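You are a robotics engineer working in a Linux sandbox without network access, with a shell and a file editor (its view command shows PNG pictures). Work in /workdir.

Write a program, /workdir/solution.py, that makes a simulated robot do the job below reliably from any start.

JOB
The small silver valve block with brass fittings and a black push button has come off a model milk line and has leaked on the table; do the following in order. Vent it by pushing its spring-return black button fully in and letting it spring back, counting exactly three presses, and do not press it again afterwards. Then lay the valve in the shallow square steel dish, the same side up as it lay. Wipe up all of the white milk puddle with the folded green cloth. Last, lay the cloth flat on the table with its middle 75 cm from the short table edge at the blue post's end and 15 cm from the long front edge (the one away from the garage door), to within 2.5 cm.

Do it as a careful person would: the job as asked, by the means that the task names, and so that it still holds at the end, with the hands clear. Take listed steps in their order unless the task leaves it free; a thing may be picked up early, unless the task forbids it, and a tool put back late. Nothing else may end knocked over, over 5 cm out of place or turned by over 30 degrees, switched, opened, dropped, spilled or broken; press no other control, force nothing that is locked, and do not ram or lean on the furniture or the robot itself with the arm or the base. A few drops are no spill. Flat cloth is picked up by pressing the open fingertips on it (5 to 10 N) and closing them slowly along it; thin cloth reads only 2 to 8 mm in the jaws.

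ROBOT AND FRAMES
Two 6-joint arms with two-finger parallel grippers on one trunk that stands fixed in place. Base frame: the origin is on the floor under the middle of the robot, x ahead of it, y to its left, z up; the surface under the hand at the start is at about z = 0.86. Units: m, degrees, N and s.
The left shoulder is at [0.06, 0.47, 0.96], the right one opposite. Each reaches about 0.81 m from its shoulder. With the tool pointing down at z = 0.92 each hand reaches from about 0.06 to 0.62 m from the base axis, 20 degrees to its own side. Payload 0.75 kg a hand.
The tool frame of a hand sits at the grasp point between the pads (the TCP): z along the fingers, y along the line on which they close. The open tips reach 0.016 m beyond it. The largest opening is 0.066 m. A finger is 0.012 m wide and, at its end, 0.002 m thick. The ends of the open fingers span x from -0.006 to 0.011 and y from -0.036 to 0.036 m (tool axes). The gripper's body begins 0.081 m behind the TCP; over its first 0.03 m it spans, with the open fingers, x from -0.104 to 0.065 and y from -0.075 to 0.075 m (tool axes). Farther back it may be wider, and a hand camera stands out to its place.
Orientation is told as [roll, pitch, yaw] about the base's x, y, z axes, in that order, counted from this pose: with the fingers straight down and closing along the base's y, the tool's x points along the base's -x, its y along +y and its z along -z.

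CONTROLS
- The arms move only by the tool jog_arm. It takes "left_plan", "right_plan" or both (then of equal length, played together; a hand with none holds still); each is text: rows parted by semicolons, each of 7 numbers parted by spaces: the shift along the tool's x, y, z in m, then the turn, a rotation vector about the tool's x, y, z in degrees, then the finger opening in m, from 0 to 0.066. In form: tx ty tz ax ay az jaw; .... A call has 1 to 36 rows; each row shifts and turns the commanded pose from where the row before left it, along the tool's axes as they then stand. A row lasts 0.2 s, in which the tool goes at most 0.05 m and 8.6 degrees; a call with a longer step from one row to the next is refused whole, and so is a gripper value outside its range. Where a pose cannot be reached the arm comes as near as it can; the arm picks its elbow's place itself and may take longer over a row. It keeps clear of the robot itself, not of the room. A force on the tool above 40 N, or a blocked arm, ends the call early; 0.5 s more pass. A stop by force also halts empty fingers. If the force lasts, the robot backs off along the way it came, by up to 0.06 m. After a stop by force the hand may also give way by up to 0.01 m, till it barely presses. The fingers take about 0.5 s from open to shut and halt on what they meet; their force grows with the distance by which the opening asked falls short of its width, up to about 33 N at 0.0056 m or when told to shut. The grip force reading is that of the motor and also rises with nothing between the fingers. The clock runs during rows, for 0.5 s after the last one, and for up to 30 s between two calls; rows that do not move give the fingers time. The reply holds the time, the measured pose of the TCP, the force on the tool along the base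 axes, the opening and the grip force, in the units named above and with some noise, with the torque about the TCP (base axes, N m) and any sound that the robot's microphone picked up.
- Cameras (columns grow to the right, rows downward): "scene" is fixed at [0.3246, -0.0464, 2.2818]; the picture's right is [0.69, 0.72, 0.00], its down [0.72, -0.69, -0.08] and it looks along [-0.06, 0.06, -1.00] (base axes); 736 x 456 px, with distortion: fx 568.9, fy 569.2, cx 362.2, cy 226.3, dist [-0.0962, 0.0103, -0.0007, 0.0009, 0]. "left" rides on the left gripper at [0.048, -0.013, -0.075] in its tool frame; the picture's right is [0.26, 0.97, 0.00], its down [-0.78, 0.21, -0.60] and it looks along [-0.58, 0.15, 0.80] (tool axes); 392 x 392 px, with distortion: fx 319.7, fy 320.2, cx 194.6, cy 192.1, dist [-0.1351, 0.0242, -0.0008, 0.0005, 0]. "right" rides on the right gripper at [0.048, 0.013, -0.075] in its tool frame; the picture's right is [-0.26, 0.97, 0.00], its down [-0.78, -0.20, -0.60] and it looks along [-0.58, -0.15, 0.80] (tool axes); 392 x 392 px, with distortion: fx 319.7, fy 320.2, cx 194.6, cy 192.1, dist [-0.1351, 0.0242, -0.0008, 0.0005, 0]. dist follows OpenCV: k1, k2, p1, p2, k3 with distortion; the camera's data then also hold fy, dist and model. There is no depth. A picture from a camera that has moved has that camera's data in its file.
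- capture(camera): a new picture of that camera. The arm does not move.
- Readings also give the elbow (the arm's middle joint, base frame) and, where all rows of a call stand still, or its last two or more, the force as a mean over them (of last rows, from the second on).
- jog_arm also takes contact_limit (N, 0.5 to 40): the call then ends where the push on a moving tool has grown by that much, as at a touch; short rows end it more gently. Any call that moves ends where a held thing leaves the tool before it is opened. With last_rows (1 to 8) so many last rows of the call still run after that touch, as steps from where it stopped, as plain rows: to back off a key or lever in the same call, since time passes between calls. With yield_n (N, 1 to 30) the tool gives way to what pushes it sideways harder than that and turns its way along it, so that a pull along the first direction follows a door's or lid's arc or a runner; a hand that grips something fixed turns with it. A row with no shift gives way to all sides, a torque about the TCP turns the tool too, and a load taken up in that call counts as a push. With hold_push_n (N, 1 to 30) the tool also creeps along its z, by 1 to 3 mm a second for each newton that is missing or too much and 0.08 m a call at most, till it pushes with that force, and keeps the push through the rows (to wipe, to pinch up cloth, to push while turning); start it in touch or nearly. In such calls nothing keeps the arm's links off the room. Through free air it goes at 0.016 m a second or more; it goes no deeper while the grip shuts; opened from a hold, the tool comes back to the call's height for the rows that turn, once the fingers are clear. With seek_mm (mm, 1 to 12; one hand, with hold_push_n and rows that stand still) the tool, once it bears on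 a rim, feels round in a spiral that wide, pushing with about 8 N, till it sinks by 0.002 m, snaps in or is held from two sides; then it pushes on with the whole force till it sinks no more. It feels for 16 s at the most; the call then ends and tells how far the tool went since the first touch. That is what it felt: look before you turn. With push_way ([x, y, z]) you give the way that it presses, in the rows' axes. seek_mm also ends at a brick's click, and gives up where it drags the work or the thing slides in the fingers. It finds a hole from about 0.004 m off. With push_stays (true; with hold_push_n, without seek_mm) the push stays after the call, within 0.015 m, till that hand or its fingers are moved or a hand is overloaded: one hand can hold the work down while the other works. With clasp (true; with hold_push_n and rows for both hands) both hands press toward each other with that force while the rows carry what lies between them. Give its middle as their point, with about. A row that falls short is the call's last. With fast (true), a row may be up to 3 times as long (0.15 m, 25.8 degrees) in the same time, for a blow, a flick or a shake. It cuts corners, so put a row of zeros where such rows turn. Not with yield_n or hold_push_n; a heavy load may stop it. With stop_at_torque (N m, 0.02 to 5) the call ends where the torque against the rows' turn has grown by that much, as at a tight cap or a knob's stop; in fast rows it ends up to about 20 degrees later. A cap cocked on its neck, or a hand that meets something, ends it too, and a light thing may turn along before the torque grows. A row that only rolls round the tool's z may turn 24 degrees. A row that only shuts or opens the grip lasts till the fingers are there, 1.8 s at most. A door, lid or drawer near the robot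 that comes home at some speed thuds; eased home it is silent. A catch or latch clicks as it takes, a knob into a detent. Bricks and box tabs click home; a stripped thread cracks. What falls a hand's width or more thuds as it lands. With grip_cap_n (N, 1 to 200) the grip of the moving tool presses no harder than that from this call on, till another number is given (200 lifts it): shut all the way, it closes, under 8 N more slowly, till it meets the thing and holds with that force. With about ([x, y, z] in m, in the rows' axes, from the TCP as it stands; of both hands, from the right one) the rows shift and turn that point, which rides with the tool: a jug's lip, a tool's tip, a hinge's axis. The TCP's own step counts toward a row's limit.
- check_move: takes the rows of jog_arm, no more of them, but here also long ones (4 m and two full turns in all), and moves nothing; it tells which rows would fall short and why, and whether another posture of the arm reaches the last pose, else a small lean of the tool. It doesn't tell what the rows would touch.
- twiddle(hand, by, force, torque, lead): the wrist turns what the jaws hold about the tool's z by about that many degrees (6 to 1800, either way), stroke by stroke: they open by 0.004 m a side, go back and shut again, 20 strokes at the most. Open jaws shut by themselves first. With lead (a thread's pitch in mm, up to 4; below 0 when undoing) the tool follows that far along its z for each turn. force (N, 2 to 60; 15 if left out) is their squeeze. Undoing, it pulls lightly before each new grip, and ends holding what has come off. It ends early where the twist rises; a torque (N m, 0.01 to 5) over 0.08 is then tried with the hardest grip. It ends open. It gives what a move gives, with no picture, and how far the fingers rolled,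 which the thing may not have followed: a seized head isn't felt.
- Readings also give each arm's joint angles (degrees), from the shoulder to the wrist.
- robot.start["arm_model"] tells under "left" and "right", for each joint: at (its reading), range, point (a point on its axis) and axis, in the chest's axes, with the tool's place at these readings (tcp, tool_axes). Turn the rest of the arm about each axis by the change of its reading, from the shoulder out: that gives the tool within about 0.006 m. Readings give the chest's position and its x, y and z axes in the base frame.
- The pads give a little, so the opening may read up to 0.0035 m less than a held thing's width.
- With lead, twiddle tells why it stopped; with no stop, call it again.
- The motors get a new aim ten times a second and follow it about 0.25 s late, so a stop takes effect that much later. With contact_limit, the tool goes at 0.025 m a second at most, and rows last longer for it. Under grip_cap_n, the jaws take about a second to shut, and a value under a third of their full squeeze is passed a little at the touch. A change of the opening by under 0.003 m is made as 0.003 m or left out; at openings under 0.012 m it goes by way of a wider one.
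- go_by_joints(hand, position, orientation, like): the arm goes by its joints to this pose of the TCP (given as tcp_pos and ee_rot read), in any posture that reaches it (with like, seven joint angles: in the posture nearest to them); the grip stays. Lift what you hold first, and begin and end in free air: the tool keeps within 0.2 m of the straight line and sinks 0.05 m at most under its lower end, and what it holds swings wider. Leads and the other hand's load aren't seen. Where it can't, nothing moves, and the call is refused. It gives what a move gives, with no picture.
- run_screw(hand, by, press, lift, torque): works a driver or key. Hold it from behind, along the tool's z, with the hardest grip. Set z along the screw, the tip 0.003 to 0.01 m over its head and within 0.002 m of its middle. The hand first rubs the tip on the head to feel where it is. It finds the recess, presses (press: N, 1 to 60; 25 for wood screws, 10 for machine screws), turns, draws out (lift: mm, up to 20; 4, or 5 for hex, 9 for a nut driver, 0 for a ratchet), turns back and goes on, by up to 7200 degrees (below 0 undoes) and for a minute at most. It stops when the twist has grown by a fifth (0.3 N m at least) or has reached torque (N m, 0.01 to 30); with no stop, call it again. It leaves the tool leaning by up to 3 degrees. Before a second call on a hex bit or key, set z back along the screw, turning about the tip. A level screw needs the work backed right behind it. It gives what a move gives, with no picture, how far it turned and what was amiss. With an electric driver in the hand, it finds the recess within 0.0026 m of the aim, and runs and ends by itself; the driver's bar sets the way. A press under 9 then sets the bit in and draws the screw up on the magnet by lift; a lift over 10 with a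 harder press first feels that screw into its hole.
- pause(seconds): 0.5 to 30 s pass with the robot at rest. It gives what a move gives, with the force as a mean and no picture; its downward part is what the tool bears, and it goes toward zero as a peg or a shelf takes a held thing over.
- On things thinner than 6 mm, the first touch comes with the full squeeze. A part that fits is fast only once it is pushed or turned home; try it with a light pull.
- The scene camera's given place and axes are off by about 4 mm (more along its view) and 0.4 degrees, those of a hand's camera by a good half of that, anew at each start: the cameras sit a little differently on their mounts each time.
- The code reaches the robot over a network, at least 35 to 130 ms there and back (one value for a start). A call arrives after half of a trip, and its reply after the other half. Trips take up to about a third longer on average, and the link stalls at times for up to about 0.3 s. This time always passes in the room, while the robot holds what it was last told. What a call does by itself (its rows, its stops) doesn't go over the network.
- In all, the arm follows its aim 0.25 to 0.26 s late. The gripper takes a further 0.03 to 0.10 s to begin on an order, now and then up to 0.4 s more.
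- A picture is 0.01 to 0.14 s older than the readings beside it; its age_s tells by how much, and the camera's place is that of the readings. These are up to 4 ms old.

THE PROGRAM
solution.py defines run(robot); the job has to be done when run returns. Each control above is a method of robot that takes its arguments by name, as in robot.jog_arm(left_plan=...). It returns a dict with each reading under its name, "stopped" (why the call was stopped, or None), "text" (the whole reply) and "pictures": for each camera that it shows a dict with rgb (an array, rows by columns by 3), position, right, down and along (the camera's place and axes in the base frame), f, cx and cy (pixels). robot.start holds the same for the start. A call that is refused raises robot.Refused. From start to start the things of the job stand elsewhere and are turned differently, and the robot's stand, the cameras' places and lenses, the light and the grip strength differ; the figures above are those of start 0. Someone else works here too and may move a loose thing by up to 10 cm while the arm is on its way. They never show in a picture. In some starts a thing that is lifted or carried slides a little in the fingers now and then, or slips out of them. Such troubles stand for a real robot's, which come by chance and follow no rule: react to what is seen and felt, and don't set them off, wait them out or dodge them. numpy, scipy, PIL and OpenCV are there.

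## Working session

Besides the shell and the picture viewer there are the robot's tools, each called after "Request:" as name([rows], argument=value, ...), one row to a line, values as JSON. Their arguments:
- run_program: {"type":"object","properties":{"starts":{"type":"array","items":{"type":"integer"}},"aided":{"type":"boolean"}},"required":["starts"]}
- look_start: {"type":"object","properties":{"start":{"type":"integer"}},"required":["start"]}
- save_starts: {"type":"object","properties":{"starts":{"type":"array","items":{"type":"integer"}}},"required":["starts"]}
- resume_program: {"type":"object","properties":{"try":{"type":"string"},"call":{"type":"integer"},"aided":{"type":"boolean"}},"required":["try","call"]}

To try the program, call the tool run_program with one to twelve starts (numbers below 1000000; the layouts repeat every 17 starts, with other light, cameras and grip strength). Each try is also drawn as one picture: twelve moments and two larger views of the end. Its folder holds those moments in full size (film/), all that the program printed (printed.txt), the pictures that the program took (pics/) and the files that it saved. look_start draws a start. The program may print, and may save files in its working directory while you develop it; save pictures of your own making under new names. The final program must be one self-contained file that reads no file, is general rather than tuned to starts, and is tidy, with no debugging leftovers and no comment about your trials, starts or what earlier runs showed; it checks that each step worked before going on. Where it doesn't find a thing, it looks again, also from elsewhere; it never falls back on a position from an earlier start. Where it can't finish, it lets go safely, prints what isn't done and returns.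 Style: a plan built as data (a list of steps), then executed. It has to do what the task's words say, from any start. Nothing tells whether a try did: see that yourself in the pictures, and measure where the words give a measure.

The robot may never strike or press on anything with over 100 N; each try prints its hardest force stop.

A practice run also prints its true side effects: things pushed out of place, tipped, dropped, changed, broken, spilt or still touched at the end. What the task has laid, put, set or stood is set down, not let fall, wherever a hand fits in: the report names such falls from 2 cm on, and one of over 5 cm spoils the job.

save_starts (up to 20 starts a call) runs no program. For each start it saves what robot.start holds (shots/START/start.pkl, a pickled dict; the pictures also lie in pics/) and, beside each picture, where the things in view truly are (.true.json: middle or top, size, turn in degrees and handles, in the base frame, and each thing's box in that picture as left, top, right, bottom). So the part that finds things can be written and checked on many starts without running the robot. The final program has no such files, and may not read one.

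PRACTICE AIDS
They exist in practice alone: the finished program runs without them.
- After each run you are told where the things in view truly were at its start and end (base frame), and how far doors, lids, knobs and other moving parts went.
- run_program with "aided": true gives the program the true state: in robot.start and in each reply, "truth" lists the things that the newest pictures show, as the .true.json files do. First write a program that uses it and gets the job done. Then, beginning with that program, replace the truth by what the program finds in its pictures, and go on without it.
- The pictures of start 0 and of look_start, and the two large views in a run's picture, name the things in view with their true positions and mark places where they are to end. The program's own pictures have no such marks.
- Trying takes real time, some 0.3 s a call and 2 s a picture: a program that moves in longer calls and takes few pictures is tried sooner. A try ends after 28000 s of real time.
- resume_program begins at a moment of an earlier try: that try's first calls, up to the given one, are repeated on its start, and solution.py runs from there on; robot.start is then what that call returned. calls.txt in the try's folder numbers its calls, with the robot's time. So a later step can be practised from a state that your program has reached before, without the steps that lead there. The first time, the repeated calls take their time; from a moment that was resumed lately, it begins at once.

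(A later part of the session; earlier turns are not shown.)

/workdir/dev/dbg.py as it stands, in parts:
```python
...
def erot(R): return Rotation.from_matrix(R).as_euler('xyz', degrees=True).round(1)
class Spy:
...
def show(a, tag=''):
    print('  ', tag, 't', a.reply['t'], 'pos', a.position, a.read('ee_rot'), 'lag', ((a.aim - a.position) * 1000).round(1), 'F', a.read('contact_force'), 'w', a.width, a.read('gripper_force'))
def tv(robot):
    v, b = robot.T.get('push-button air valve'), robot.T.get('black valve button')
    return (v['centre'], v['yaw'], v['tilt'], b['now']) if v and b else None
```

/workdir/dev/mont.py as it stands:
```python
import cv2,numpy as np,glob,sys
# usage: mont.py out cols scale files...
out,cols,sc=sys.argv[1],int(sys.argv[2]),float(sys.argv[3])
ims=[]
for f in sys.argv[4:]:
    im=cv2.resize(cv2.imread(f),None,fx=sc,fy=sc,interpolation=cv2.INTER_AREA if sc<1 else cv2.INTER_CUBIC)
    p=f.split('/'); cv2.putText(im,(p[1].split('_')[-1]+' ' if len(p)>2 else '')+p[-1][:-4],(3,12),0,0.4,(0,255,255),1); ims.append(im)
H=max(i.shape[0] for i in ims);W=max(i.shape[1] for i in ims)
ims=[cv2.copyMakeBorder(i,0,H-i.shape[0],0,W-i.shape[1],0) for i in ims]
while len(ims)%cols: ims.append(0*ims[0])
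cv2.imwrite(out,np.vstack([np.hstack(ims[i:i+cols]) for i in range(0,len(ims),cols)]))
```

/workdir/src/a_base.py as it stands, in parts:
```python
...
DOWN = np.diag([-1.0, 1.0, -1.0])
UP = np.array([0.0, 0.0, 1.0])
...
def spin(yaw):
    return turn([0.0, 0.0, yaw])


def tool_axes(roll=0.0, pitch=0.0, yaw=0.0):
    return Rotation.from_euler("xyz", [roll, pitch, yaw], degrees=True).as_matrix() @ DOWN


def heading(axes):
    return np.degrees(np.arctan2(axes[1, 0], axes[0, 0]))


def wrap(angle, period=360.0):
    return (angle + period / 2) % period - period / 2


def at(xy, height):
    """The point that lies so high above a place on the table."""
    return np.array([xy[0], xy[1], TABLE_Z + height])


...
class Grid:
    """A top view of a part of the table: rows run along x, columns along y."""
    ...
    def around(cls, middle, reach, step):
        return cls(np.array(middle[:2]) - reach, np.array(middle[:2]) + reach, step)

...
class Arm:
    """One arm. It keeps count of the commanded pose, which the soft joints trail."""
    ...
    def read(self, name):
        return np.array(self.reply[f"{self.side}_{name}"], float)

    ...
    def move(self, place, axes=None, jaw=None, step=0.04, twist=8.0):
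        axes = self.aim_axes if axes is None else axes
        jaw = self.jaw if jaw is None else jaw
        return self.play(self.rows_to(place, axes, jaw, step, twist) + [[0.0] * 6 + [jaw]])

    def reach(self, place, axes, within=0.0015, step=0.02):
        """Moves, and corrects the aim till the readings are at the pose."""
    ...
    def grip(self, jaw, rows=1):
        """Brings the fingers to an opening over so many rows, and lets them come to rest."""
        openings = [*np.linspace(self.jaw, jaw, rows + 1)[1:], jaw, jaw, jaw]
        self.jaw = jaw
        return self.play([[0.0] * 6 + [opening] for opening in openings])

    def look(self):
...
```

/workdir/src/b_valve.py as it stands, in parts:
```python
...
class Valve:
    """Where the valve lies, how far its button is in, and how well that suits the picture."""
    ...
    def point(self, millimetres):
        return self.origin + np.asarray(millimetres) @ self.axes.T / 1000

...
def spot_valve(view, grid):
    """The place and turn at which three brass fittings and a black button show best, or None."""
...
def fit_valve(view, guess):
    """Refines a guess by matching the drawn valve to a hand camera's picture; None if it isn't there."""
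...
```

View /workdir/pics/a.png

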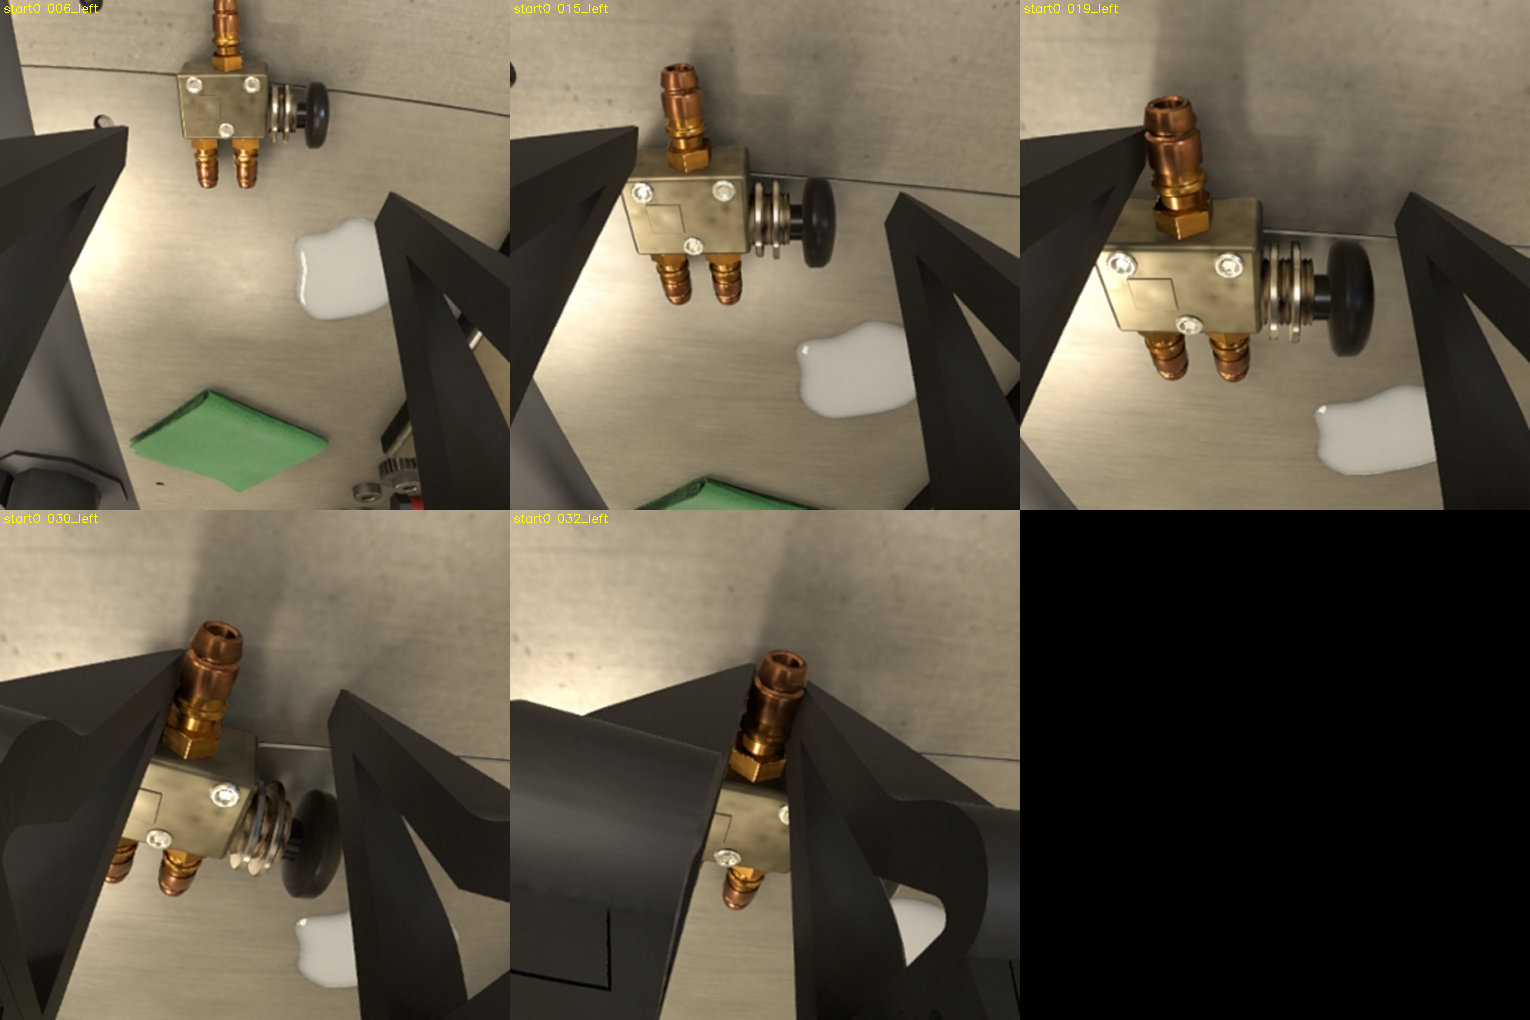

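```bash
cd /workdir; cat > dev/e3.py <<'E'
def squeeze_spot(skew, inner, bias):
    # rear finger: inner edge (s=-5) at y=inner, outer edge (s=11) on the fitting at x=15.8
    th = np.radians(skew); xt = np.array([np.sin(th), np.cos(th)]); yt = np.array([np.cos(th), -np.sin(th)])
    c = np.array([15.8 - 11 * xt[0], inner + 5 * xt[1]])
    span = (67.6 - (c[0] - 5 * xt[0])) / yt[0]
    print('span %.1f button contact y %.1f' % (span, inner + span * yt[1]))
    return c + yt * (span / 2 - bias)
def grasp_pose(v, spot, skew, h=0.006):
    axes = spin(heading(v.axes) - 90 - skew) @ DOWN
    return v.point([*spot, h * 1000]), axes
def run(robot):
    robot = Spy(robot)
    L, A = Arm(robot, 'left'), Arm(robot, 'right')
    A.move(np.array([0.25, -0.55, 1.10]), tool_axes())
    T = robot.T['push-button air valve']; ax = spin(T['yaw'] - 90)
    v = Valve(at(T['centre'], 0.016) - ax @ [0.0265, 0.0048, 0], ax)
    def see(tag, v, spotit=False):
        view = L.look(); t0 = time.time()
        if spotit: v = spot_valve(view, Grid.around(v.origin, 0.16, 0.002))
        w = fit_valve(view, v)
        if w is None: print(tag, 'NO FIT', tv(robot)); return v
        v = w
        print(tag, erot(v.axes), 'stroke %.2f match %.2f' % (v.stroke, v.match), 'tcp in valve', (v.axes.T @ (L.position - v.origin) * 1000).round(1), 'skew %.1f' % wrap(heading(v.axes) - 90 - heading(L.axes @ DOWN)), tv(robot), 'w', L.width, L.read('gripper_force'))
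        return v
    first = True
    for skew, inner, bias, hh in ((20, 22.5, 1.5, 0.008), (16, 22, 1.5, 0.009), (25, 22.5, 0.5, 0.008)):
        print('=====', skew, inner, bias, hh)
        spot = squeeze_spot(skew, inner, bias)
        for h in (0.09, 0.034, hh):
            p, R = grasp_pose(v, spot, skew, h)
            L.reach(p, R, 0.004 if h > 0.05 else 0.001)
            v = see('h%.3f' % h, v, h > 0.05)
        for k in range(2):
            L.grip(0.044, 10); v = see('shut', v)
            L.grip(0.066, 4); v = see('open', v)
E
cat src/a_base.py src/b_valve.py dev/dbg.py dev/e3.py > solution.py
```

```text
(no output)
```

Request:
run_program(starts=[0], aided=true)

```text
start 0: the program ran to its end; ended at 98 s after 76 calls; force stops 0; side effects: folded cloth was laid on the spill, not wiped over it; picture: runs/008_start0/film.png
truly, at the start (base frame, m): black valve button middle [0.335, 0.151, 0.876], slid to -0.0 (shut 0.0, open 0.004); push-button air valve middle [0.299, 0.153, 0.874], turned 96.0 degrees; weigh dish top [0.375, 0.425, 0.864], turned -12.0 degrees; folded cleaning cloth middle [0.31, -0.215, 0.87], turned -33.0 degrees; table front strip top [0.325, -0.12, 0.86], turned -90.0 degrees; square weighing dish middle [0.375, 0.425, 0.866], turned -12.0 degrees; steel spur gear middle [0.525, -0.255, 0.874], turned -90.0 degrees; set-screw shaft collar middle [0.5, -0.33, 0.867], turned -90.0 degrees; bearing inner ring middle [0.621, 0.313, 0.892], turned to 0.0 degrees (shut 0.0, open 360.0); scrubbing brush middle [0.615, -0.265, 0.877], turned -8.0 degrees; black pillow block bearing middle [0.623, 0.313, 0.893], turned -90.0 degrees
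truly, at the end (base frame, m): black valve button middle [0.305, 0.117, 0.876], slid to -0.0 (shut 0.0, open 0.004); push-button air valve middle [0.281, 0.144, 0.874], turned 49.0 degrees; weigh dish top [0.375, 0.425, 0.864], turned -12.0 degrees; folded cleaning cloth middle [0.31, -0.215, 0.87], turned -33.0 degrees; table front strip top [0.325, -0.12, 0.86], turned -90.0 degrees; square weighing dish middle [0.375, 0.425, 0.866], turned -12.0 degrees; bearing inner ring middle [0.621, 0.313, 0.892], turned to 0.0 degrees (shut 0.0, open 360.0); black pillow block bearing middle [0.623, 0.313, 0.893], turned -90.0 degrees; tin with rust-guard oil middle [0.515, -0.445, 0.882], turned -90.0 degrees; stainless rinse pan middle [0.575, -0.592, 0.91], turned -90.0 degrees; set-screw shaft collar middle [0.5, -0.33, 0.867], turned -90.0 degrees; dark v-belt sheave middle [0.604, 0.452, 0.872], turned -90.0 degrees
truly, parts that move: black valve button slides from 0 (shut) to 4 (open) mm: -0 at the start, -0 to 4 on the way, -0 at the end; bearing inner ring turns from 0 (shut) to 360 (open) degrees: 0 at the start, 0 to 0 on the way, 0 at the end
96, 0.152, 0.874], 90.0, 0, -0.0) w 0.066 0.0
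SOUND 32.0 heard: click
shut [ 0.3 -0.1 -2.7] stroke 3.12 match 0.89 tcp in valve [37.7 21.   7.7] skew 14.3 ([0.298, 0.152, 0.874], 90.0, 0, 0.004) w 0.0493 32.7
open [  0.8  -1.2 -11.8] stroke -0.98 match 0.89 tcp in valve [37.9 25.1  7.2] skew 5.1 ([0.295, 0.149, 0.874], 81.0, 0, -0.0) w 0.066 0.1
===== 16 22 1.5 0.009
span 58.5 button contact y 5.9
h0.090 [  0.5   0.4 -11.2] stroke -0.02 match 0.87 tcp in valve [34.6 13.8 91. ] skew 16.7 ([0.295, 0.149, 0.874], 81.0, 0, -0.0) w 0.066 0.2
h0.034 [  1.2  -1.  -11.6] stroke -0.53 match 0.89 tcp in valve [41.9 24.7 31.3] skew 15.6 ([0.295, 0.149, 0.874], 81.0, 0, -0.0) w 0.066 0.1
h0.009 [  0.9  -1.4 -11.8] stroke -0.95 match 0.90 tcp in valve [39.7 19.4  8.4] skew 15.6 ([0.295, 0.149, 0.874], 81.0, 0, -0.0) w 0.066 0.1
SOUND 56.7 heard: click
shut [  0.9   3.6 -11.8] stroke 4.08 match 0.89 tcp in valve [36.9 20.3  9. ] skew 16.0 ([0.296, 0.148, 0.874], 81.0, 0, 0.004) w 0.05 32.1
open [  0.7  -1.3 -20.1] stroke -1.22 match 0.90 tcp in valve [39.  25.1  6.8] skew 7.7 ([0.291, 0.147, 0.874], 73.0, 0, -0.0) w 0.066 0.1
shut [  0.3  -1.1 -24.9] stroke -1.71 match 0.91 tcp in valve [36.  27.7  7.5] skew 2.8 ([0.292, 0.146, 0.874], 68.0, 0, -0.0) w 0.0433 0.1
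open [  0.9  -0.9 -24.9] stroke -1.27 match 0.90 tcp in valve [35.9 27.6  6.8] skew 2.8 ([0.292, 0.146, 0.874], 68.0, 0, -0.0) w 0.066 0.1
===== 25 22.5 0.5 0.008
span 64.6 button contact y -4.8
h0.090 [  1.1  -1.6 -25.6] stroke 0.10 match 0.88 tcp in valve [38.9  6.7 87.7] skew 24.6 ([0.291, 0.145, 0.874], 66.0, 0, -0.0) w 0.066 0.0
h0.034 [  1.   -1.4 -26.1] stroke -0.63 match 0.86 tcp in valve [41.7 17.4 36.7] skew 24.5 ([0.291, 0.145, 0.874], 66.0, 0, -0.0) w 0.066 0.1
h0.008 [  0.7  -0.9 -26.3] stroke -0.97 match 0.88 tcp in valve [39.4 14.2  7.3] skew 25.1 ([0.291, 0.145, 0.874], 66.0, 0, -0.0) w 0.066 0.1
SOUND 88.0 heard: click
shut [  0.    2.5 -31.7] stroke 2.87 match 0.87 tcp in valve [37.  18.9  9.7] skew 19.5 ([0.291, 0.142, 0.874], 61.0, 0, 0.004) w 0.052 31.8
open [  0.   -0.6 -40.5] stroke -1.48 match 0.89 tcp in valve [39.9 23.4  8.1] skew 10.6 ([0.286, 0.143, 0.874], 52.0, 0, -0.0) w 0.066 0.0
SOUND 95.5 heard: click
shut [ -0.3   0.9 -39.5] stroke 2.49 match 0.88 tcp in valve [37.7 23.5  8.3] skew 11.7 ([0.287, 0.141, 0.874], 53.0, 0, 0.004) w 0.0483 19.9
open [ -0.2  -0.2 -43.5] stroke -1.47 match 0.88 tcp in valve [42.4 25.8  7.6] skew 7.7 ([0.281, 0.144, 0.874], 49.0, 0, -0.0) w 0.066 0.0
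```

```bash
cd /workdir; cat $(ls -d runs/* | tail -1)/printed.txt | cut -c1-200 | head -30
```

```text
===== 20 22.5 1.5 0.008
span 60.9 button contact y 1.7
h0.090 [ 0.8 -1.1  3.7] stroke 0.48 match 0.87 tcp in valve [32.4 11.5 92.6] skew 17.5 ([0.299, 0.153, 0.874], 96.0, 0, -0.0) w 0.066 0.0
h0.034 [ 0.5 -2.6  3.4] stroke -0.48 match 0.90 tcp in valve [44.  20.2 34.4] skew 19.9 ([0.299, 0.153, 0.874], 96.0, 0, -0.0) w 0.066 0.1
h0.008 [ 0.1 -2.3  3.3] stroke -1.24 match 0.88 tcp in valve [38.5 18.7  6.5] skew 19.8 ([0.299, 0.153, 0.874], 96.0, 0, -0.0) w 0.066 0.0
STOPPED 24.8 stopped in row 5 (left hand): the held thing left the tool; the commanded pose is now the measured one
shut [ 0.3 -2.  -0.3] stroke -0.62 match 0.89 tcp in valve [39.4 19.2  6.9] skew 16.7 ([0.297, 0.153, 0.874], 92.0, 0, 0.0006) w 0.0547 5.6
SOUND 27.6 heard: click
open [ 0.4 -2.1 -3.1] stroke -0.96 match 0.89 tcp in valve [40.5 20.7  6.7] skew 13.8 ([0.296, 0.152, 0.874], 90.0, 0, -0.0) w 0.066 0.0
SOUND 32.0 heard: click
shut [ 0.3 -0.1 -2.7] stroke 3.12 match 0.89 tcp in valve [37.7 21.   7.7] skew 14.3 ([0.298, 0.152, 0.874], 90.0, 0, 0.004) w 0.0493 32.7
open [  0.8  -1.2 -11.8] stroke -0.98 match 0.89 tcp in valve [37.9 25.1  7.2] skew 5.1 ([0.295, 0.149, 0.874], 81.0, 0, -0.0) w 0.066 0.1
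===== 16 22 1.5 0.009
span 58.5 button contact y 5.9
h0.090 [  0.5   0.4 -11.2] stroke -0.02 match 0.87 tcp in valve [34.6 13.8 91. ] skew 16.7 ([0.295, 0.149, 0.874], 81.0, 0, -0.0) w 0.066 0.2
h0.034 [  1.2  -1.  -11.6] stroke -0.53 match 0.89 tcp in valve [41.9 24.7 31.3] skew 15.6 ([0.295, 0.149, 0.874], 81.0, 0, -0.0) w 0.066 0.1
h0.009 [  0.9  -1.4 -11.8] stroke -0.95 match 0.90 tcp in valve [39.7 19.4  8.4] skew 15.6 ([0.295, 0.149, 0.874], 81.0, 0, -0.0) w 0.066 0.1
SOUND 56.7 heard: click
shut [  0.9   3.6 -11.8] stroke 4.08 match 0.89 tcp in valve [36.9 20.3  9. ] skew 16.0 ([0.296, 0.148, 0.874], 81.0, 0, 0.004) w 0.05 32.1
open [  0.7  -1.3 -20.1] stroke -1.22 match 0.90 tcp in valve [39.  25.1  6.8] skew 7.7 ([0.291, 0.147, 0.874], 73.0, 0, -0.0) w 0.066 0.1
shut [  0.3  -1.1 -24.9] stroke -1.71 match 0.91 tcp in valve [36.  27.7  7.5] skew 2.8 ([0.292, 0.146, 0.874], 68.0, 0, -0.0) w 0.0433 0.1
open [  0.9  -0.9 -24.9] stroke -1.27 match 0.90 tcp in valve [35.9 27.6  6.8] skew 2.8 ([0.292, 0.146, 0.874], 68.0, 0, -0.0) w 0.066 0.1
===== 25 22.5 0.5 0.008
span 64.6 button contact y -4.8
h0.090 [  1.1  -1.6 -25.6] stroke 0.10 match 0.88 tcp in valve [38.9  6.7 87.7] skew 24.6 ([0.291, 0.145, 0.874], 66.0, 0, -0.0) w 0.066 0.0
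h0.034 [  1.   -1.4 -26.1] stroke -0.63 match 0.86 tcp in valve [41.7 17.4 36.7] skew 24.5 ([0.291, 0.145, 0.874], 66.0, 0, -0.0) w 0.066 0.1
h0.008 [  0.7  -0.9 -26.3] stroke -0.97 match 0.88 tcp in valve [39.4 14.2  7.3] skew 25.1 ([0.291, 0.145, 0.874], 66.0, 0, -0.0) w 0.066 0.1
SOUND 88.0 heard: click
shut [  0.    2.5 -31.7] stroke 2.87 match 0.87 tcp in valve [37.  18.9  9.7] skew 19.5 ([0.291, 0.142, 0.874], 61.0, 0, 0.004) w 0.052 31.8
open [  0.   -0.6 -40.5] stroke -1.48 match 0.89 tcp in valve [39.9 23.4  8.1] skew 10.6 ([0.286, 0.143, 0.874], 52.0, 0, -0.0) w 0.066 0.0
```

```bash
cd /workdir; python3 - <<'E'
s=open('dev/e3.py').read()
i=s.index('    first = True')
s=s[:i]+'''    skew, hh = 19, 0.008
    spot = squeeze_spot(skew, 22, 2.5)
    for h in (0.09, 0.034, hh):
        p, R = grasp_pose(v, spot, skew, h)
        L.reach(p, R, 0.004 if h > 0.05 else 0.001)
        v = see('h%.3f' % h, v, h > 0.05)
    for j in (0.060, 0.057, 0.054, 0.051, 0.048, 0.042, 0.048, 0.051, 0.054, 0.057, 0.060, 0.066):
        if not L.grip(j): L.grip(j)
        v = see('j%.3f' % j, v)
    for k in range(2):
        L.reach(*grasp_pose(v, spot, skew, hh), 0.0015); v = see('again', v)
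        if not L.grip(0.042, 8): L.grip(0.042)
        v = see('shut', v)
        L.grip(0.066, 24); v = see('open', v)
    L.reach(L.position + 0.03 * UP, L.axes, 0.004)
    for h in (0.034, 0.005):
        L.reach(*grasp_pose(v, (21, 30), 0, h)); v = see('h%.3f' % h, v)
        L.grip(0.04)
    L.grip(0, 8); show(L)
    p, R = L.position, L.axes
    L.reach(p + 0.025 * UP, R, 0.003); see('up', v); show(L)
    L.move(L.aim + [0.03, 0.06, 0], step=0.01); see('carried', v); show(L)
    robot.pause(seconds=10); see('later', v)
    L.reach(p, R, 0.002, 0.01); see('down', v); show(L)
    L.grip(0.04, 6); see('open', v)
'''
open('dev/e3.py','w').write(s)
E
cat src/a_base.py src/b_valve.py dev/dbg.py dev/e3.py > solution.py
```

```text
(no output)
```

Request:
run_program(starts=[1,5], aided=true)

```text
start 1: the program ran to its end; ended at 124 s after 85 calls; force stops 1, the hardest at 52 N; side effects: folded cloth was laid on the spill, not wiped over it; picture: runs/009_start1/film.png
truly, at the start (base frame, m): black valve button middle [0.325, 0.094, 0.876], slid to -0.0 (shut 0.0, open 0.004); push-button air valve middle [0.291, 0.106, 0.874], turned 79.0 degrees; weigh dish top [0.245, 0.276, 0.864], turned 5.0 degrees; folded cleaning cloth middle [0.317, -0.261, 0.87], turned -78.0 degrees; table front strip top [0.325, -0.17, 0.86], turned -90.0 degrees; square weighing dish middle [0.245, 0.276, 0.866], turned 5.0 degrees; bearing inner ring middle [0.621, 0.263, 0.892], turned to 0.0 degrees (shut 0.0, open 360.0); black pillow block bearing middle [0.623, 0.263, 0.893], turned -90.0 degrees; dark v-belt sheave middle [0.604, 0.402, 0.872], turned -90.0 degrees; steel spur gear middle [0.525, -0.305, 0.874], turned -90.0 degrees; set-screw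 shaft collar middle [0.5, -0.38, 0.867], turned -90.0 degrees; polished stepped shaft middle [0.672, 0.377, 0.873], turned -90.0 degrees; scrubbing brush middle [0.615, -0.315, 0.877], turned -8.0 degrees; split coupling cover middle [0.61, 0.526, 0.892], turned -90.0 degrees; corroded stub shaft middle [0.765, 0.189, 0.874], turned -90.0 degrees
truly, at the end (base frame, m): black valve button middle [0.29, 0.069, 0.876], slid to -0.0 (shut 0.0, open 0.004); push-button air valve middle [0.265, 0.094, 0.874], turned 55.0 degrees; weigh dish top [0.245, 0.276, 0.864], turned 5.0 degrees; folded cleaning cloth middle [0.317, -0.261, 0.87], turned -78.0 degrees; table front strip top [0.325, -0.17, 0.86], turned -90.0 degrees; square weighing dish middle [0.245, 0.276, 0.866], turned 5.0 degrees; tin with rust-guard oil middle [0.515, -0.495, 0.882], turned -90.0 degrees; bearing inner ring middle [0.621, 0.263, 0.892], turned to 0.0 degrees (shut 0.0, open 360.0); black pillow block bearing middle [0.623, 0.263, 0.893], turned -90.0 degrees; set-screw shaft collar middle [0.5, -0.38, 0.867], turned -90.0 degrees; stainless rinse pan middle [0.575, -0.642, 0.91], turned -90.0 degrees; dark v-belt sheave middle [0.604, 0.402, 0.872], turned -90.0 degrees; steel spur gear middle [0.525, -0.305, 0.874], turned -90.0 degrees
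truly, parts that move: black valve button slides from 0 (shut) to 4 (open) mm: -0 at the start, -0 to 4 on the way, -0 at the end; bearing inner ring turns from 0 (shut) to 360 (open) degrees: 0 at the start, 0 to 0 on the way, 0 at the end
1.1 -28.7] stroke -1.35 match 0.89 tcp in valve [40.9 26.5  8. ] skew 7.7 ([0.285, 0.103, 0.874], 68.0, 0, -0.0) w 0.0573 0.0
j0.060 [ -2.3  -1.1 -28.6] stroke -1.30 match 0.89 tcp in valve [40.9 26.6  7.8] skew 7.8 ([0.285, 0.103, 0.874], 68.0, 0, -0.0) w 0.0603 0.0
j0.066 [ -2.2  -1.  -28.6] stroke -1.26 match 0.89 tcp in valve [40.7 26.5  8. ] skew 7.8 ([0.285, 0.103, 0.874], 68.0, 0, -0.0) w 0.0659 0.1
again [ -2.   -0.7 -29.1] stroke -1.28 match 0.88 tcp in valve [37.8 17.7  7.7] skew 18.8 ([0.284, 0.102, 0.874], 68.0, 0, -0.0) w 0.0659 0.0
SOUND 55.8 heard: click
shut [ -2.6   2.7 -31.4] stroke 3.23 match 0.88 tcp in valve [38.3 21.5  9.7] skew 16.6 ([0.282, 0.099, 0.874], 65.0, 0, 0.004) w 0.0503 29.4
open [ -2.3  -0.9 -34.2] stroke -1.16 match 0.88 tcp in valve [41.  23.1  8.3] skew 13.9 ([0.279, 0.1, 0.874], 63.0, 0, -0.0) w 0.0659 0.1
again [ -2.   -0.6 -34.3] stroke -1.40 match 0.87 tcp in valve [39.3 18.   7.6] skew 18.7 ([0.279, 0.1, 0.874], 63.0, 0, -0.0) w 0.0659 0.0
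SOUND 68.3 heard: click
shut [ -2.8   2.2 -37.1] stroke 3.00 match 0.87 tcp in valve [38.4 21.9  9.8] skew 16.0 ([0.277, 0.097, 0.874], 60.0, 0, 0.004) w 0.0503 30.5
open [ -2.4  -0.5 -41.9] stroke -1.38 match 0.87 tcp in valve [40.9 24.8  8.6] skew 11.2 ([0.273, 0.098, 0.874], 55.0, 0, -0.0) w 0.0644 0.0
h0.034 [ -1.4  -0.1 -42.2] stroke -0.71 match 0.87 tcp in valve [20.7 32.3 33.7] skew -0.4 ([0.273, 0.098, 0.874], 55.0, 0, -0.0) w 0.0644 0.0
h0.005 NO FIT ([0.273, 0.098, 0.874], 55.0, 0, -0.0)
    t 93.1 pos [0.2829 0.12   0.8777] [   0.3   -0.1 -132.2] lag [-4.4  0.5 -6.9] F [ 2.6 -2.   7. ] w 0.0352 30.6
STOPPED 94.6 stopped in row 3 (left hand): the held thing left the tool; the commanded pose is now the measured one
up NO FIT ([0.265, 0.1, 0.874], 54.0, 1, -0.0)
    t 94.6 pos [0.2788 0.1251 0.8846] [  -2.5    0.8 -132.4] lag [0. 0. 0.] F [-1.8  4.2  1.2] w 0.01 31.2
carried NO FIT ([0.295, 0.157, 0.875], 54.0, 4, -0.0)
    t 97.6 pos [0.3077 0.1817 0.8824] [  -2.8    0.5 -132.5] lag [1.1 3.4 2.2] F [  7.7 -13.5   4.1] w 0.01 30.5
later NO FIT ([0.295, 0.158, 0.875], 54.0, 4, -0.0)
down NO FIT ([0.267, 0.095, 0.877], 55.0, 12, -0.0)
    t 120.9 pos [0.2796 0.1195 0.8798] [  -0.3   -0.3 -131.9] lag [-14.    8.1 -27.1] F [ 5.2  1.9 22.9] w 0.0104 30.5
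STOPPED 123.6 stopped in row 5 (left hand): the force on the tool passed its limit at 52 N (the readings are from after the stop); the commanded pose is now the measured one
open NO FIT ([0.265, 0.094, 0.874], 55.0, 0, -0.0)

start 5: the program ran to its end; ended at 129 s after 93 calls; force stops 0; side effects: folded cloth was laid on the spill, not wiped over it; picture: runs/009_start5/film.png
truly, at the start (base frame, m): black valve button middle [0.43, 0.096, 0.876], slid to -0.0 (shut 0.0, open 0.004); push-button air valve middle [0.404, 0.121, 0.874], turned 54.0 degrees; weigh dish top [0.277, 0.357, 0.864], turned -87.0 degrees; folded cleaning cloth middle [0.289, -0.296, 0.87], turned 76.0 degrees; table front strip top [0.325, -0.17, 0.86], turned -90.0 degrees; square weighing dish middle [0.277, 0.357, 0.866], turned -87.0 degrees; bearing inner ring middle [0.621, 0.263, 0.892], turned to 0.0 degrees (shut 0.0, open 360.0); black pillow block bearing middle [0.623, 0.263, 0.893], turned -90.0 degrees; steel spur gear middle [0.525, -0.305, 0.874], turned -90.0 degrees; dark v-belt sheave middle [0.605, 0.402, 0.872], turned -90.0 degrees; set-screw shaft collar middle [0.5, -0.38, 0.867], turned -90.0 degrees
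truly, at the end (base frame, m): black valve button middle [0.391, 0.091, 0.876], slid to -0.0 (shut 0.0, open 0.004); push-button air valve middle [0.38, 0.124, 0.874], turned 27.0 degrees; weigh dish top [0.277, 0.357, 0.864], turned -87.0 degrees; folded cleaning cloth middle [0.289, -0.296, 0.87], turned 76.0 degrees; table front strip top [0.325, -0.17, 0.86], turned -90.0 degrees; square weighing dish middle [0.277, 0.357, 0.866], turned -87.0 degrees; tin with rust-guard oil middle [0.515, -0.495, 0.882], turned -90.0 degrees; set-screw shaft collar middle [0.5, -0.38, 0.867], turned -90.0 degrees; stainless tank lid middle [0.75, -0.032, 0.891], turned -90.0 degrees; stainless rinse pan middle [0.575, -0.642, 0.91], turned -90.0 degrees; steel spur gear middle [0.525, -0.305, 0.874], turned -90.0 degrees
truly, parts that move: black valve button slides from 0 (shut) to 4 (open) mm: -0 at the start, -0 to 4 on the way, -0 at the end; bearing inner ring turns from 0 (shut) to 360 (open) degrees: 0 at the start, 0 to 0 on the way, 0 at the end
.89 tcp in valve [39.9 29.4  8. ] skew 3.8 ([0.387, 0.124, 0.874], 39.0, 0, -0.0) w 0.0513 0.1
j0.054 [ -6.5   4.7 -51.1] stroke -1.22 match 0.89 tcp in valve [39.9 29.5  8.2] skew 3.7 ([0.387, 0.124, 0.874], 39.0, 0, -0.0) w 0.0543 0.2
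j0.057 [ -6.3   4.7 -51.1] stroke -1.18 match 0.88 tcp in valve [39.9 29.4  8. ] skew 3.7 ([0.387, 0.124, 0.874], 39.0, 0, -0.0) w 0.0575 0.1
j0.060 [ -6.3   4.7 -51.1] stroke -1.17 match 0.88 tcp in valve [39.9 29.4  7.9] skew 3.7 ([0.387, 0.124, 0.874], 39.0, 0, -0.0) w 0.0605 0.0
j0.066 [ -6.2   4.7 -51.1] stroke -1.15 match 0.88 tcp in valve [39.9 29.4  7.8] skew 3.7 ([0.387, 0.124, 0.874], 39.0, 0, -0.0) w 0.066 0.1
again [ -6.3   2.2 -44.9] stroke -1.01 match 0.88 tcp in valve [41.6 18.   7. ] skew 25.0 ([0.384, 0.123, 0.874], 44.0, 0, -0.0) w 0.066 0.0
SOUND 70.4 heard: click
shut [ -6.7   6.7 -55.6] stroke 4.23 match 0.86 tcp in valve [38.3 22.5 10.6] skew 14.1 ([0.384, 0.123, 0.874], 34.0, 0, 0.004) w 0.0498 16.8
SOUND 77.1 heard: click
open [ -6.2   7.7 -59.3] stroke -0.19 match 0.84 tcp in valve [41.9 24.7 11.1] skew 10.5 ([0.382, 0.126, 0.874], 31.0, 0, -0.0) w 0.064 0.0
again [ -6.    8.  -58.7] stroke 0.03 match 0.85 tcp in valve [39.8 17.5  8.9] skew 19.1 ([0.382, 0.126, 0.874], 31.0, 0, -0.0) w 0.064 0.0
SOUND 82.9 heard: click
shut [ -6.2   8.7 -61.1] stroke 5.24 match 0.84 tcp in valve [37.7 20.5  9.9] skew 16.9 ([0.38, 0.124, 0.874], 29.0, 1, 0.004) w 0.0513 19.4
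open [ -5.9   8.  -62. ] stroke -0.01 match 0.84 tcp in valve [38.9 20.4  9. ] skew 16.1 ([0.378, 0.126, 0.874], 28.0, 0, -0.0) w 0.0644 0.1
h0.034 [ -6.1   5.6 -62.4] stroke -0.76 match 0.86 tcp in valve [21.1 33.1 35.2] skew -0.5 ([0.378, 0.126, 0.874], 28.0, 0, -0.0) w 0.0644 0.1
h0.005 NO FIT ([0.378, 0.126, 0.874], 28.0, 0, -0.0)
    t 104.8 pos [0.3942 0.1457 0.8773] [   0.     0.1 -152.4] lag [-2.7 -0.7 -8.8] F [-8.2  8.1  3.8] w 0.0365 20.0
up NO FIT ([0.378, 0.124, 0.899], 27.0, 0, -0.0)
    t 108.0 pos [0.3938 0.1447 0.9024] [  -0.1    0.1 -152.6] lag [ 2.5 -2.7 14.7] F [ 2.1 -1.4 -9.1] w 0.0365 19.4
carried NO FIT ([0.409, 0.183, 0.903], 27.0, 0, -0.0)
    t 110.8 pos [0.4249 0.2026 0.9064] [   0.8   -0.1 -152.7] lag [ 1.4 -0.6 10.7] F [ 15.4 -11.3  -3. ] w 0.0365 20.3
later NO FIT ([0.409, 0.183, 0.903], 27.0, 0, -0.0)
down NO FIT ([0.38, 0.124, 0.874], 27.0, 1, -0.0)
    t 125.9 pos [0.3959 0.1454 0.8776] [   0.3    0.3 -152.2] lag [ 0.3 -3.8 -2.8] F [-12.6  13.5  -0.9] w 0.0365 19.8
open NO FIT ([0.38, 0.124, 0.874], 27.0, 0, -0.0)
```

```bash
cd /workdir; for d in $(ls -d runs/* | tail -2); do cat $d/printed.txt | cut -c1-200 | head -22; done
```

```text
span 60.3 button contact y 2.4
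h0.090 [ -2.1   1.8 -18. ] stroke 0.10 match 0.86 tcp in valve [34.2 13.  94.4] skew 11.9 ([0.291, 0.106, 0.874], 79.0, 0, -0.0) w 0.0659 0.0
h0.034 [ -1.5  -0.2 -17.8] stroke -0.34 match 0.88 tcp in valve [39.5 18.2 32.7] skew 19.2 ([0.291, 0.106, 0.874], 79.0, 0, -0.0) w 0.0659 0.0
h0.008 [ -2.1  -0.7 -17.8] stroke -1.10 match 0.88 tcp in valve [38.9 18.2  9.1] skew 18.8 ([0.291, 0.106, 0.874], 79.0, 0, -0.0) w 0.0659 0.1
j0.060 [ -2.2  -0.2 -17.7] stroke -1.17 match 0.88 tcp in valve [39.4 19.   7.7] skew 18.9 ([0.291, 0.106, 0.874], 79.0, 0, -0.0) w 0.0599 0.1
j0.057 [ -2.2  -0.2 -17.3] stroke -1.12 match 0.89 tcp in valve [41.  19.1  7.7] skew 19.3 ([0.29, 0.106, 0.874], 79.0, 0, -0.0) w 0.0573 1.1
j0.054 [ -2.2   4.6 -18.3] stroke 2.21 match 0.88 tcp in valve [38.8 20.1  9.8] skew 18.3 ([0.29, 0.105, 0.874], 79.0, 0, 0.0021) w 0.054 8.7
SOUND 30.6 heard: click
j0.051 [ -2.4   5.5 -20.6] stroke 2.38 match 0.87 tcp in valve [38.6 21.8 10.3] skew 15.9 ([0.289, 0.104, 0.874], 76.0, 0, 0.002) w 0.0525 8.1
j0.048 [ -2.    5.  -21.6] stroke 4.31 match 0.88 tcp in valve [37.6 22.7  9.8] skew 14.8 ([0.29, 0.103, 0.874], 75.0, 0, 0.004) w 0.05 12.7
j0.042 [ -2.2   5.3 -21.6] stroke 4.38 match 0.87 tcp in valve [37.5 22.7 10. ] skew 14.8 ([0.29, 0.103, 0.874], 75.0, 0, 0.004) w 0.0496 29.9
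j0.048 [ -2.3   5.3 -21.6] stroke 4.12 match 0.88 tcp in valve [37.7 22.6  9.9] skew 14.7 ([0.29, 0.103, 0.874], 75.0, 0, 0.0037) w 0.0503 11.4
j0.051 [ -2.3  -1.  -28.7] stroke -1.55 match 0.90 tcp in valve [40.8 26.4  7.8] skew 7.7 ([0.285, 0.103, 0.874], 68.0, 0, -0.0) w 0.0514 0.0
j0.054 [ -2.6  -1.1 -28.6] stroke -1.40 match 0.89 tcp in valve [40.8 26.5  8.2] skew 7.8 ([0.285, 0.103, 0.874], 68.0, 0, -0.0) w 0.0544 0.1
j0.057 [ -2.4  -1.1 -28.7] stroke -1.35 match 0.89 tcp in valve [40.9 26.5  8. ] skew 7.7 ([0.285, 0.103, 0.874], 68.0, 0, -0.0) w 0.0573 0.0
j0.060 [ -2.3  -1.1 -28.6] stroke -1.30 match 0.89 tcp in valve [40.9 26.6  7.8] skew 7.8 ([0.285, 0.103, 0.874], 68.0, 0, -0.0) w 0.0603 0.0
j0.066 [ -2.2  -1.  -28.6] stroke -1.26 match 0.89 tcp in valve [40.7 26.5  8. ] skew 7.8 ([0.285, 0.103, 0.874], 68.0, 0, -0.0) w 0.0659 0.1
again [ -2.   -0.7 -29.1] stroke -1.28 match 0.88 tcp in valve [37.8 17.7  7.7] skew 18.8 ([0.284, 0.102, 0.874], 68.0, 0, -0.0) w 0.0659 0.0
SOUND 55.8 heard: click
shut [ -2.6   2.7 -31.4] stroke 3.23 match 0.88 tcp in valve [38.3 21.5  9.7] skew 16.6 ([0.282, 0.099, 0.874], 65.0, 0, 0.004) w 0.0503 29.4
open [ -2.3  -0.9 -34.2] stroke -1.16 match 0.88 tcp in valve [41.  23.1  8.3] skew 13.9 ([0.279, 0.1, 0.874], 63.0, 0, -0.0) w 0.0659 0.1
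again [ -2.   -0.6 -34.3] stroke -1.40 match 0.87 tcp in valve [39.3 18.   7.6] skew 18.7 ([0.279, 0.1, 0.874], 63.0, 0, -0.0) w 0.0659 0.0
span 60.3 button contact y 2.4
h0.090 [ -6.5   1.9 -36.1] stroke -0.12 match 0.85 tcp in valve [44.   8.8 96.2] skew 19.1 ([0.404, 0.121, 0.874], 54.0, 0, -0.0) w 0.066 0.1
h0.034 [ -5.9   1.3 -35.9] stroke -0.82 match 0.86 tcp in valve [40.4 13.4 35.5] skew 19.5 ([0.401, 0.123, 0.874], 53.0, 0, -0.0) w 0.066 0.1
h0.008 [ -5.5   1.9 -33.6] stroke -1.59 match 0.87 tcp in valve [39.2 16.7  5. ] skew 21.3 ([0.398, 0.124, 0.874], 56.0, 0, -0.0) w 0.066 0.0
j0.060 [ -5.6   2.2 -32.8] stroke -1.32 match 0.86 tcp in valve [41.8 17.1  5.3] skew 22.1 ([0.396, 0.125, 0.874], 56.0, 0, -0.0) w 0.0602 0.0
STOPPED 35.6 stopped in row 4 (left hand): the held thing left the tool; the commanded pose is now the measured one
SOUND 35.6 heard: click
j0.057 [ -6.5   1.5 -42.1] stroke -1.44 match 0.88 tcp in valve [42.7 24.1  7. ] skew 12.8 ([0.39, 0.125, 0.874], 47.0, 0, -0.0) w 0.0568 0.1
j0.054 [ -6.3   1.7 -43.2] stroke -1.85 match 0.88 tcp in valve [41.8 24.8  6.7] skew 11.7 ([0.39, 0.124, 0.874], 46.0, 0, -0.0) w 0.0538 0.5
j0.051 [ -6.2   1.8 -43.7] stroke -1.88 match 0.88 tcp in valve [41.3 25.2  6.7] skew 11.2 ([0.391, 0.124, 0.874], 46.0, 0, 0.0001) w 0.0524 5.2
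SOUND 43.5 heard: click
j0.048 [ -6.6   2.5 -44.2] stroke 0.43 match 0.88 tcp in valve [40.2 25.7  7.3] skew 10.7 ([0.391, 0.123, 0.874], 45.0, 0, 0.0021) w 0.0501 7.3
j0.042 [ -6.    6.  -45.3] stroke 3.60 match 0.87 tcp in valve [38.4 26.3  8. ] skew 9.6 ([0.391, 0.122, 0.874], 44.0, 0, 0.004) w 0.0473 20.2
j0.048 [ -5.9   5.3 -51.1] stroke -1.06 match 0.88 tcp in valve [39.6 29.3  7.6] skew 3.7 ([0.387, 0.124, 0.874], 39.0, 0, -0.0) w 0.0484 0.4
j0.051 [ -6.3   4.8 -51. ] stroke -1.20 match 0.89 tcp in valve [39.9 29.4  8. ] skew 3.8 ([0.387, 0.124, 0.874], 39.0, 0, -0.0) w 0.0513 0.1
j0.054 [ -6.5   4.7 -51.1] stroke -1.22 match 0.89 tcp in valve [39.9 29.5  8.2] skew 3.7 ([0.387, 0.124, 0.874], 39.0, 0, -0.0) w 0.0543 0.2
j0.057 [ -6.3   4.7 -51.1] stroke -1.18 match 0.88 tcp in valve [39.9 29.4  8. ] skew 3.7 ([0.387, 0.124, 0.874], 39.0, 0, -0.0) w 0.0575 0.1
j0.060 [ -6.3   4.7 -51.1] stroke -1.17 match 0.88 tcp in valve [39.9 29.4  7.9] skew 3.7 ([0.387, 0.124, 0.874], 39.0, 0, -0.0) w 0.0605 0.0
j0.066 [ -6.2   4.7 -51.1] stroke -1.15 match 0.88 tcp in valve [39.9 29.4  7.8] skew 3.7 ([0.387, 0.124, 0.874], 39.0, 0, -0.0) w 0.066 0.1
again [ -6.3   2.2 -44.9] stroke -1.01 match 0.88 tcp in valve [41.6 18.   7. ] skew 25.0 ([0.384, 0.123, 0.874], 44.0, 0, -0.0) w 0.066 0.0
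SOUND 70.4 heard: click
shut [ -6.7   6.7 -55.6] stroke 4.23 match 0.86 tcp in valve [38.3 22.5 10.6] skew 14.1 ([0.384, 0.123, 0.874], 34.0, 0, 0.004) w 0.0498 16.8
```

```bash
cd /workdir; python3 dev/mont.py pics/a.png 4 1 $(ls runs/009_start1/pics/*_left.png | sort | tail -9 | head -5 | sed 2d) $(ls runs/009_start5/pics/*_left.png | sort | tail -9 | head -5 | sed 2d) $(ls runs/009_start5/pics/*_left.png | sort | sed -n '3,6p')
```

```text
(no output)
```

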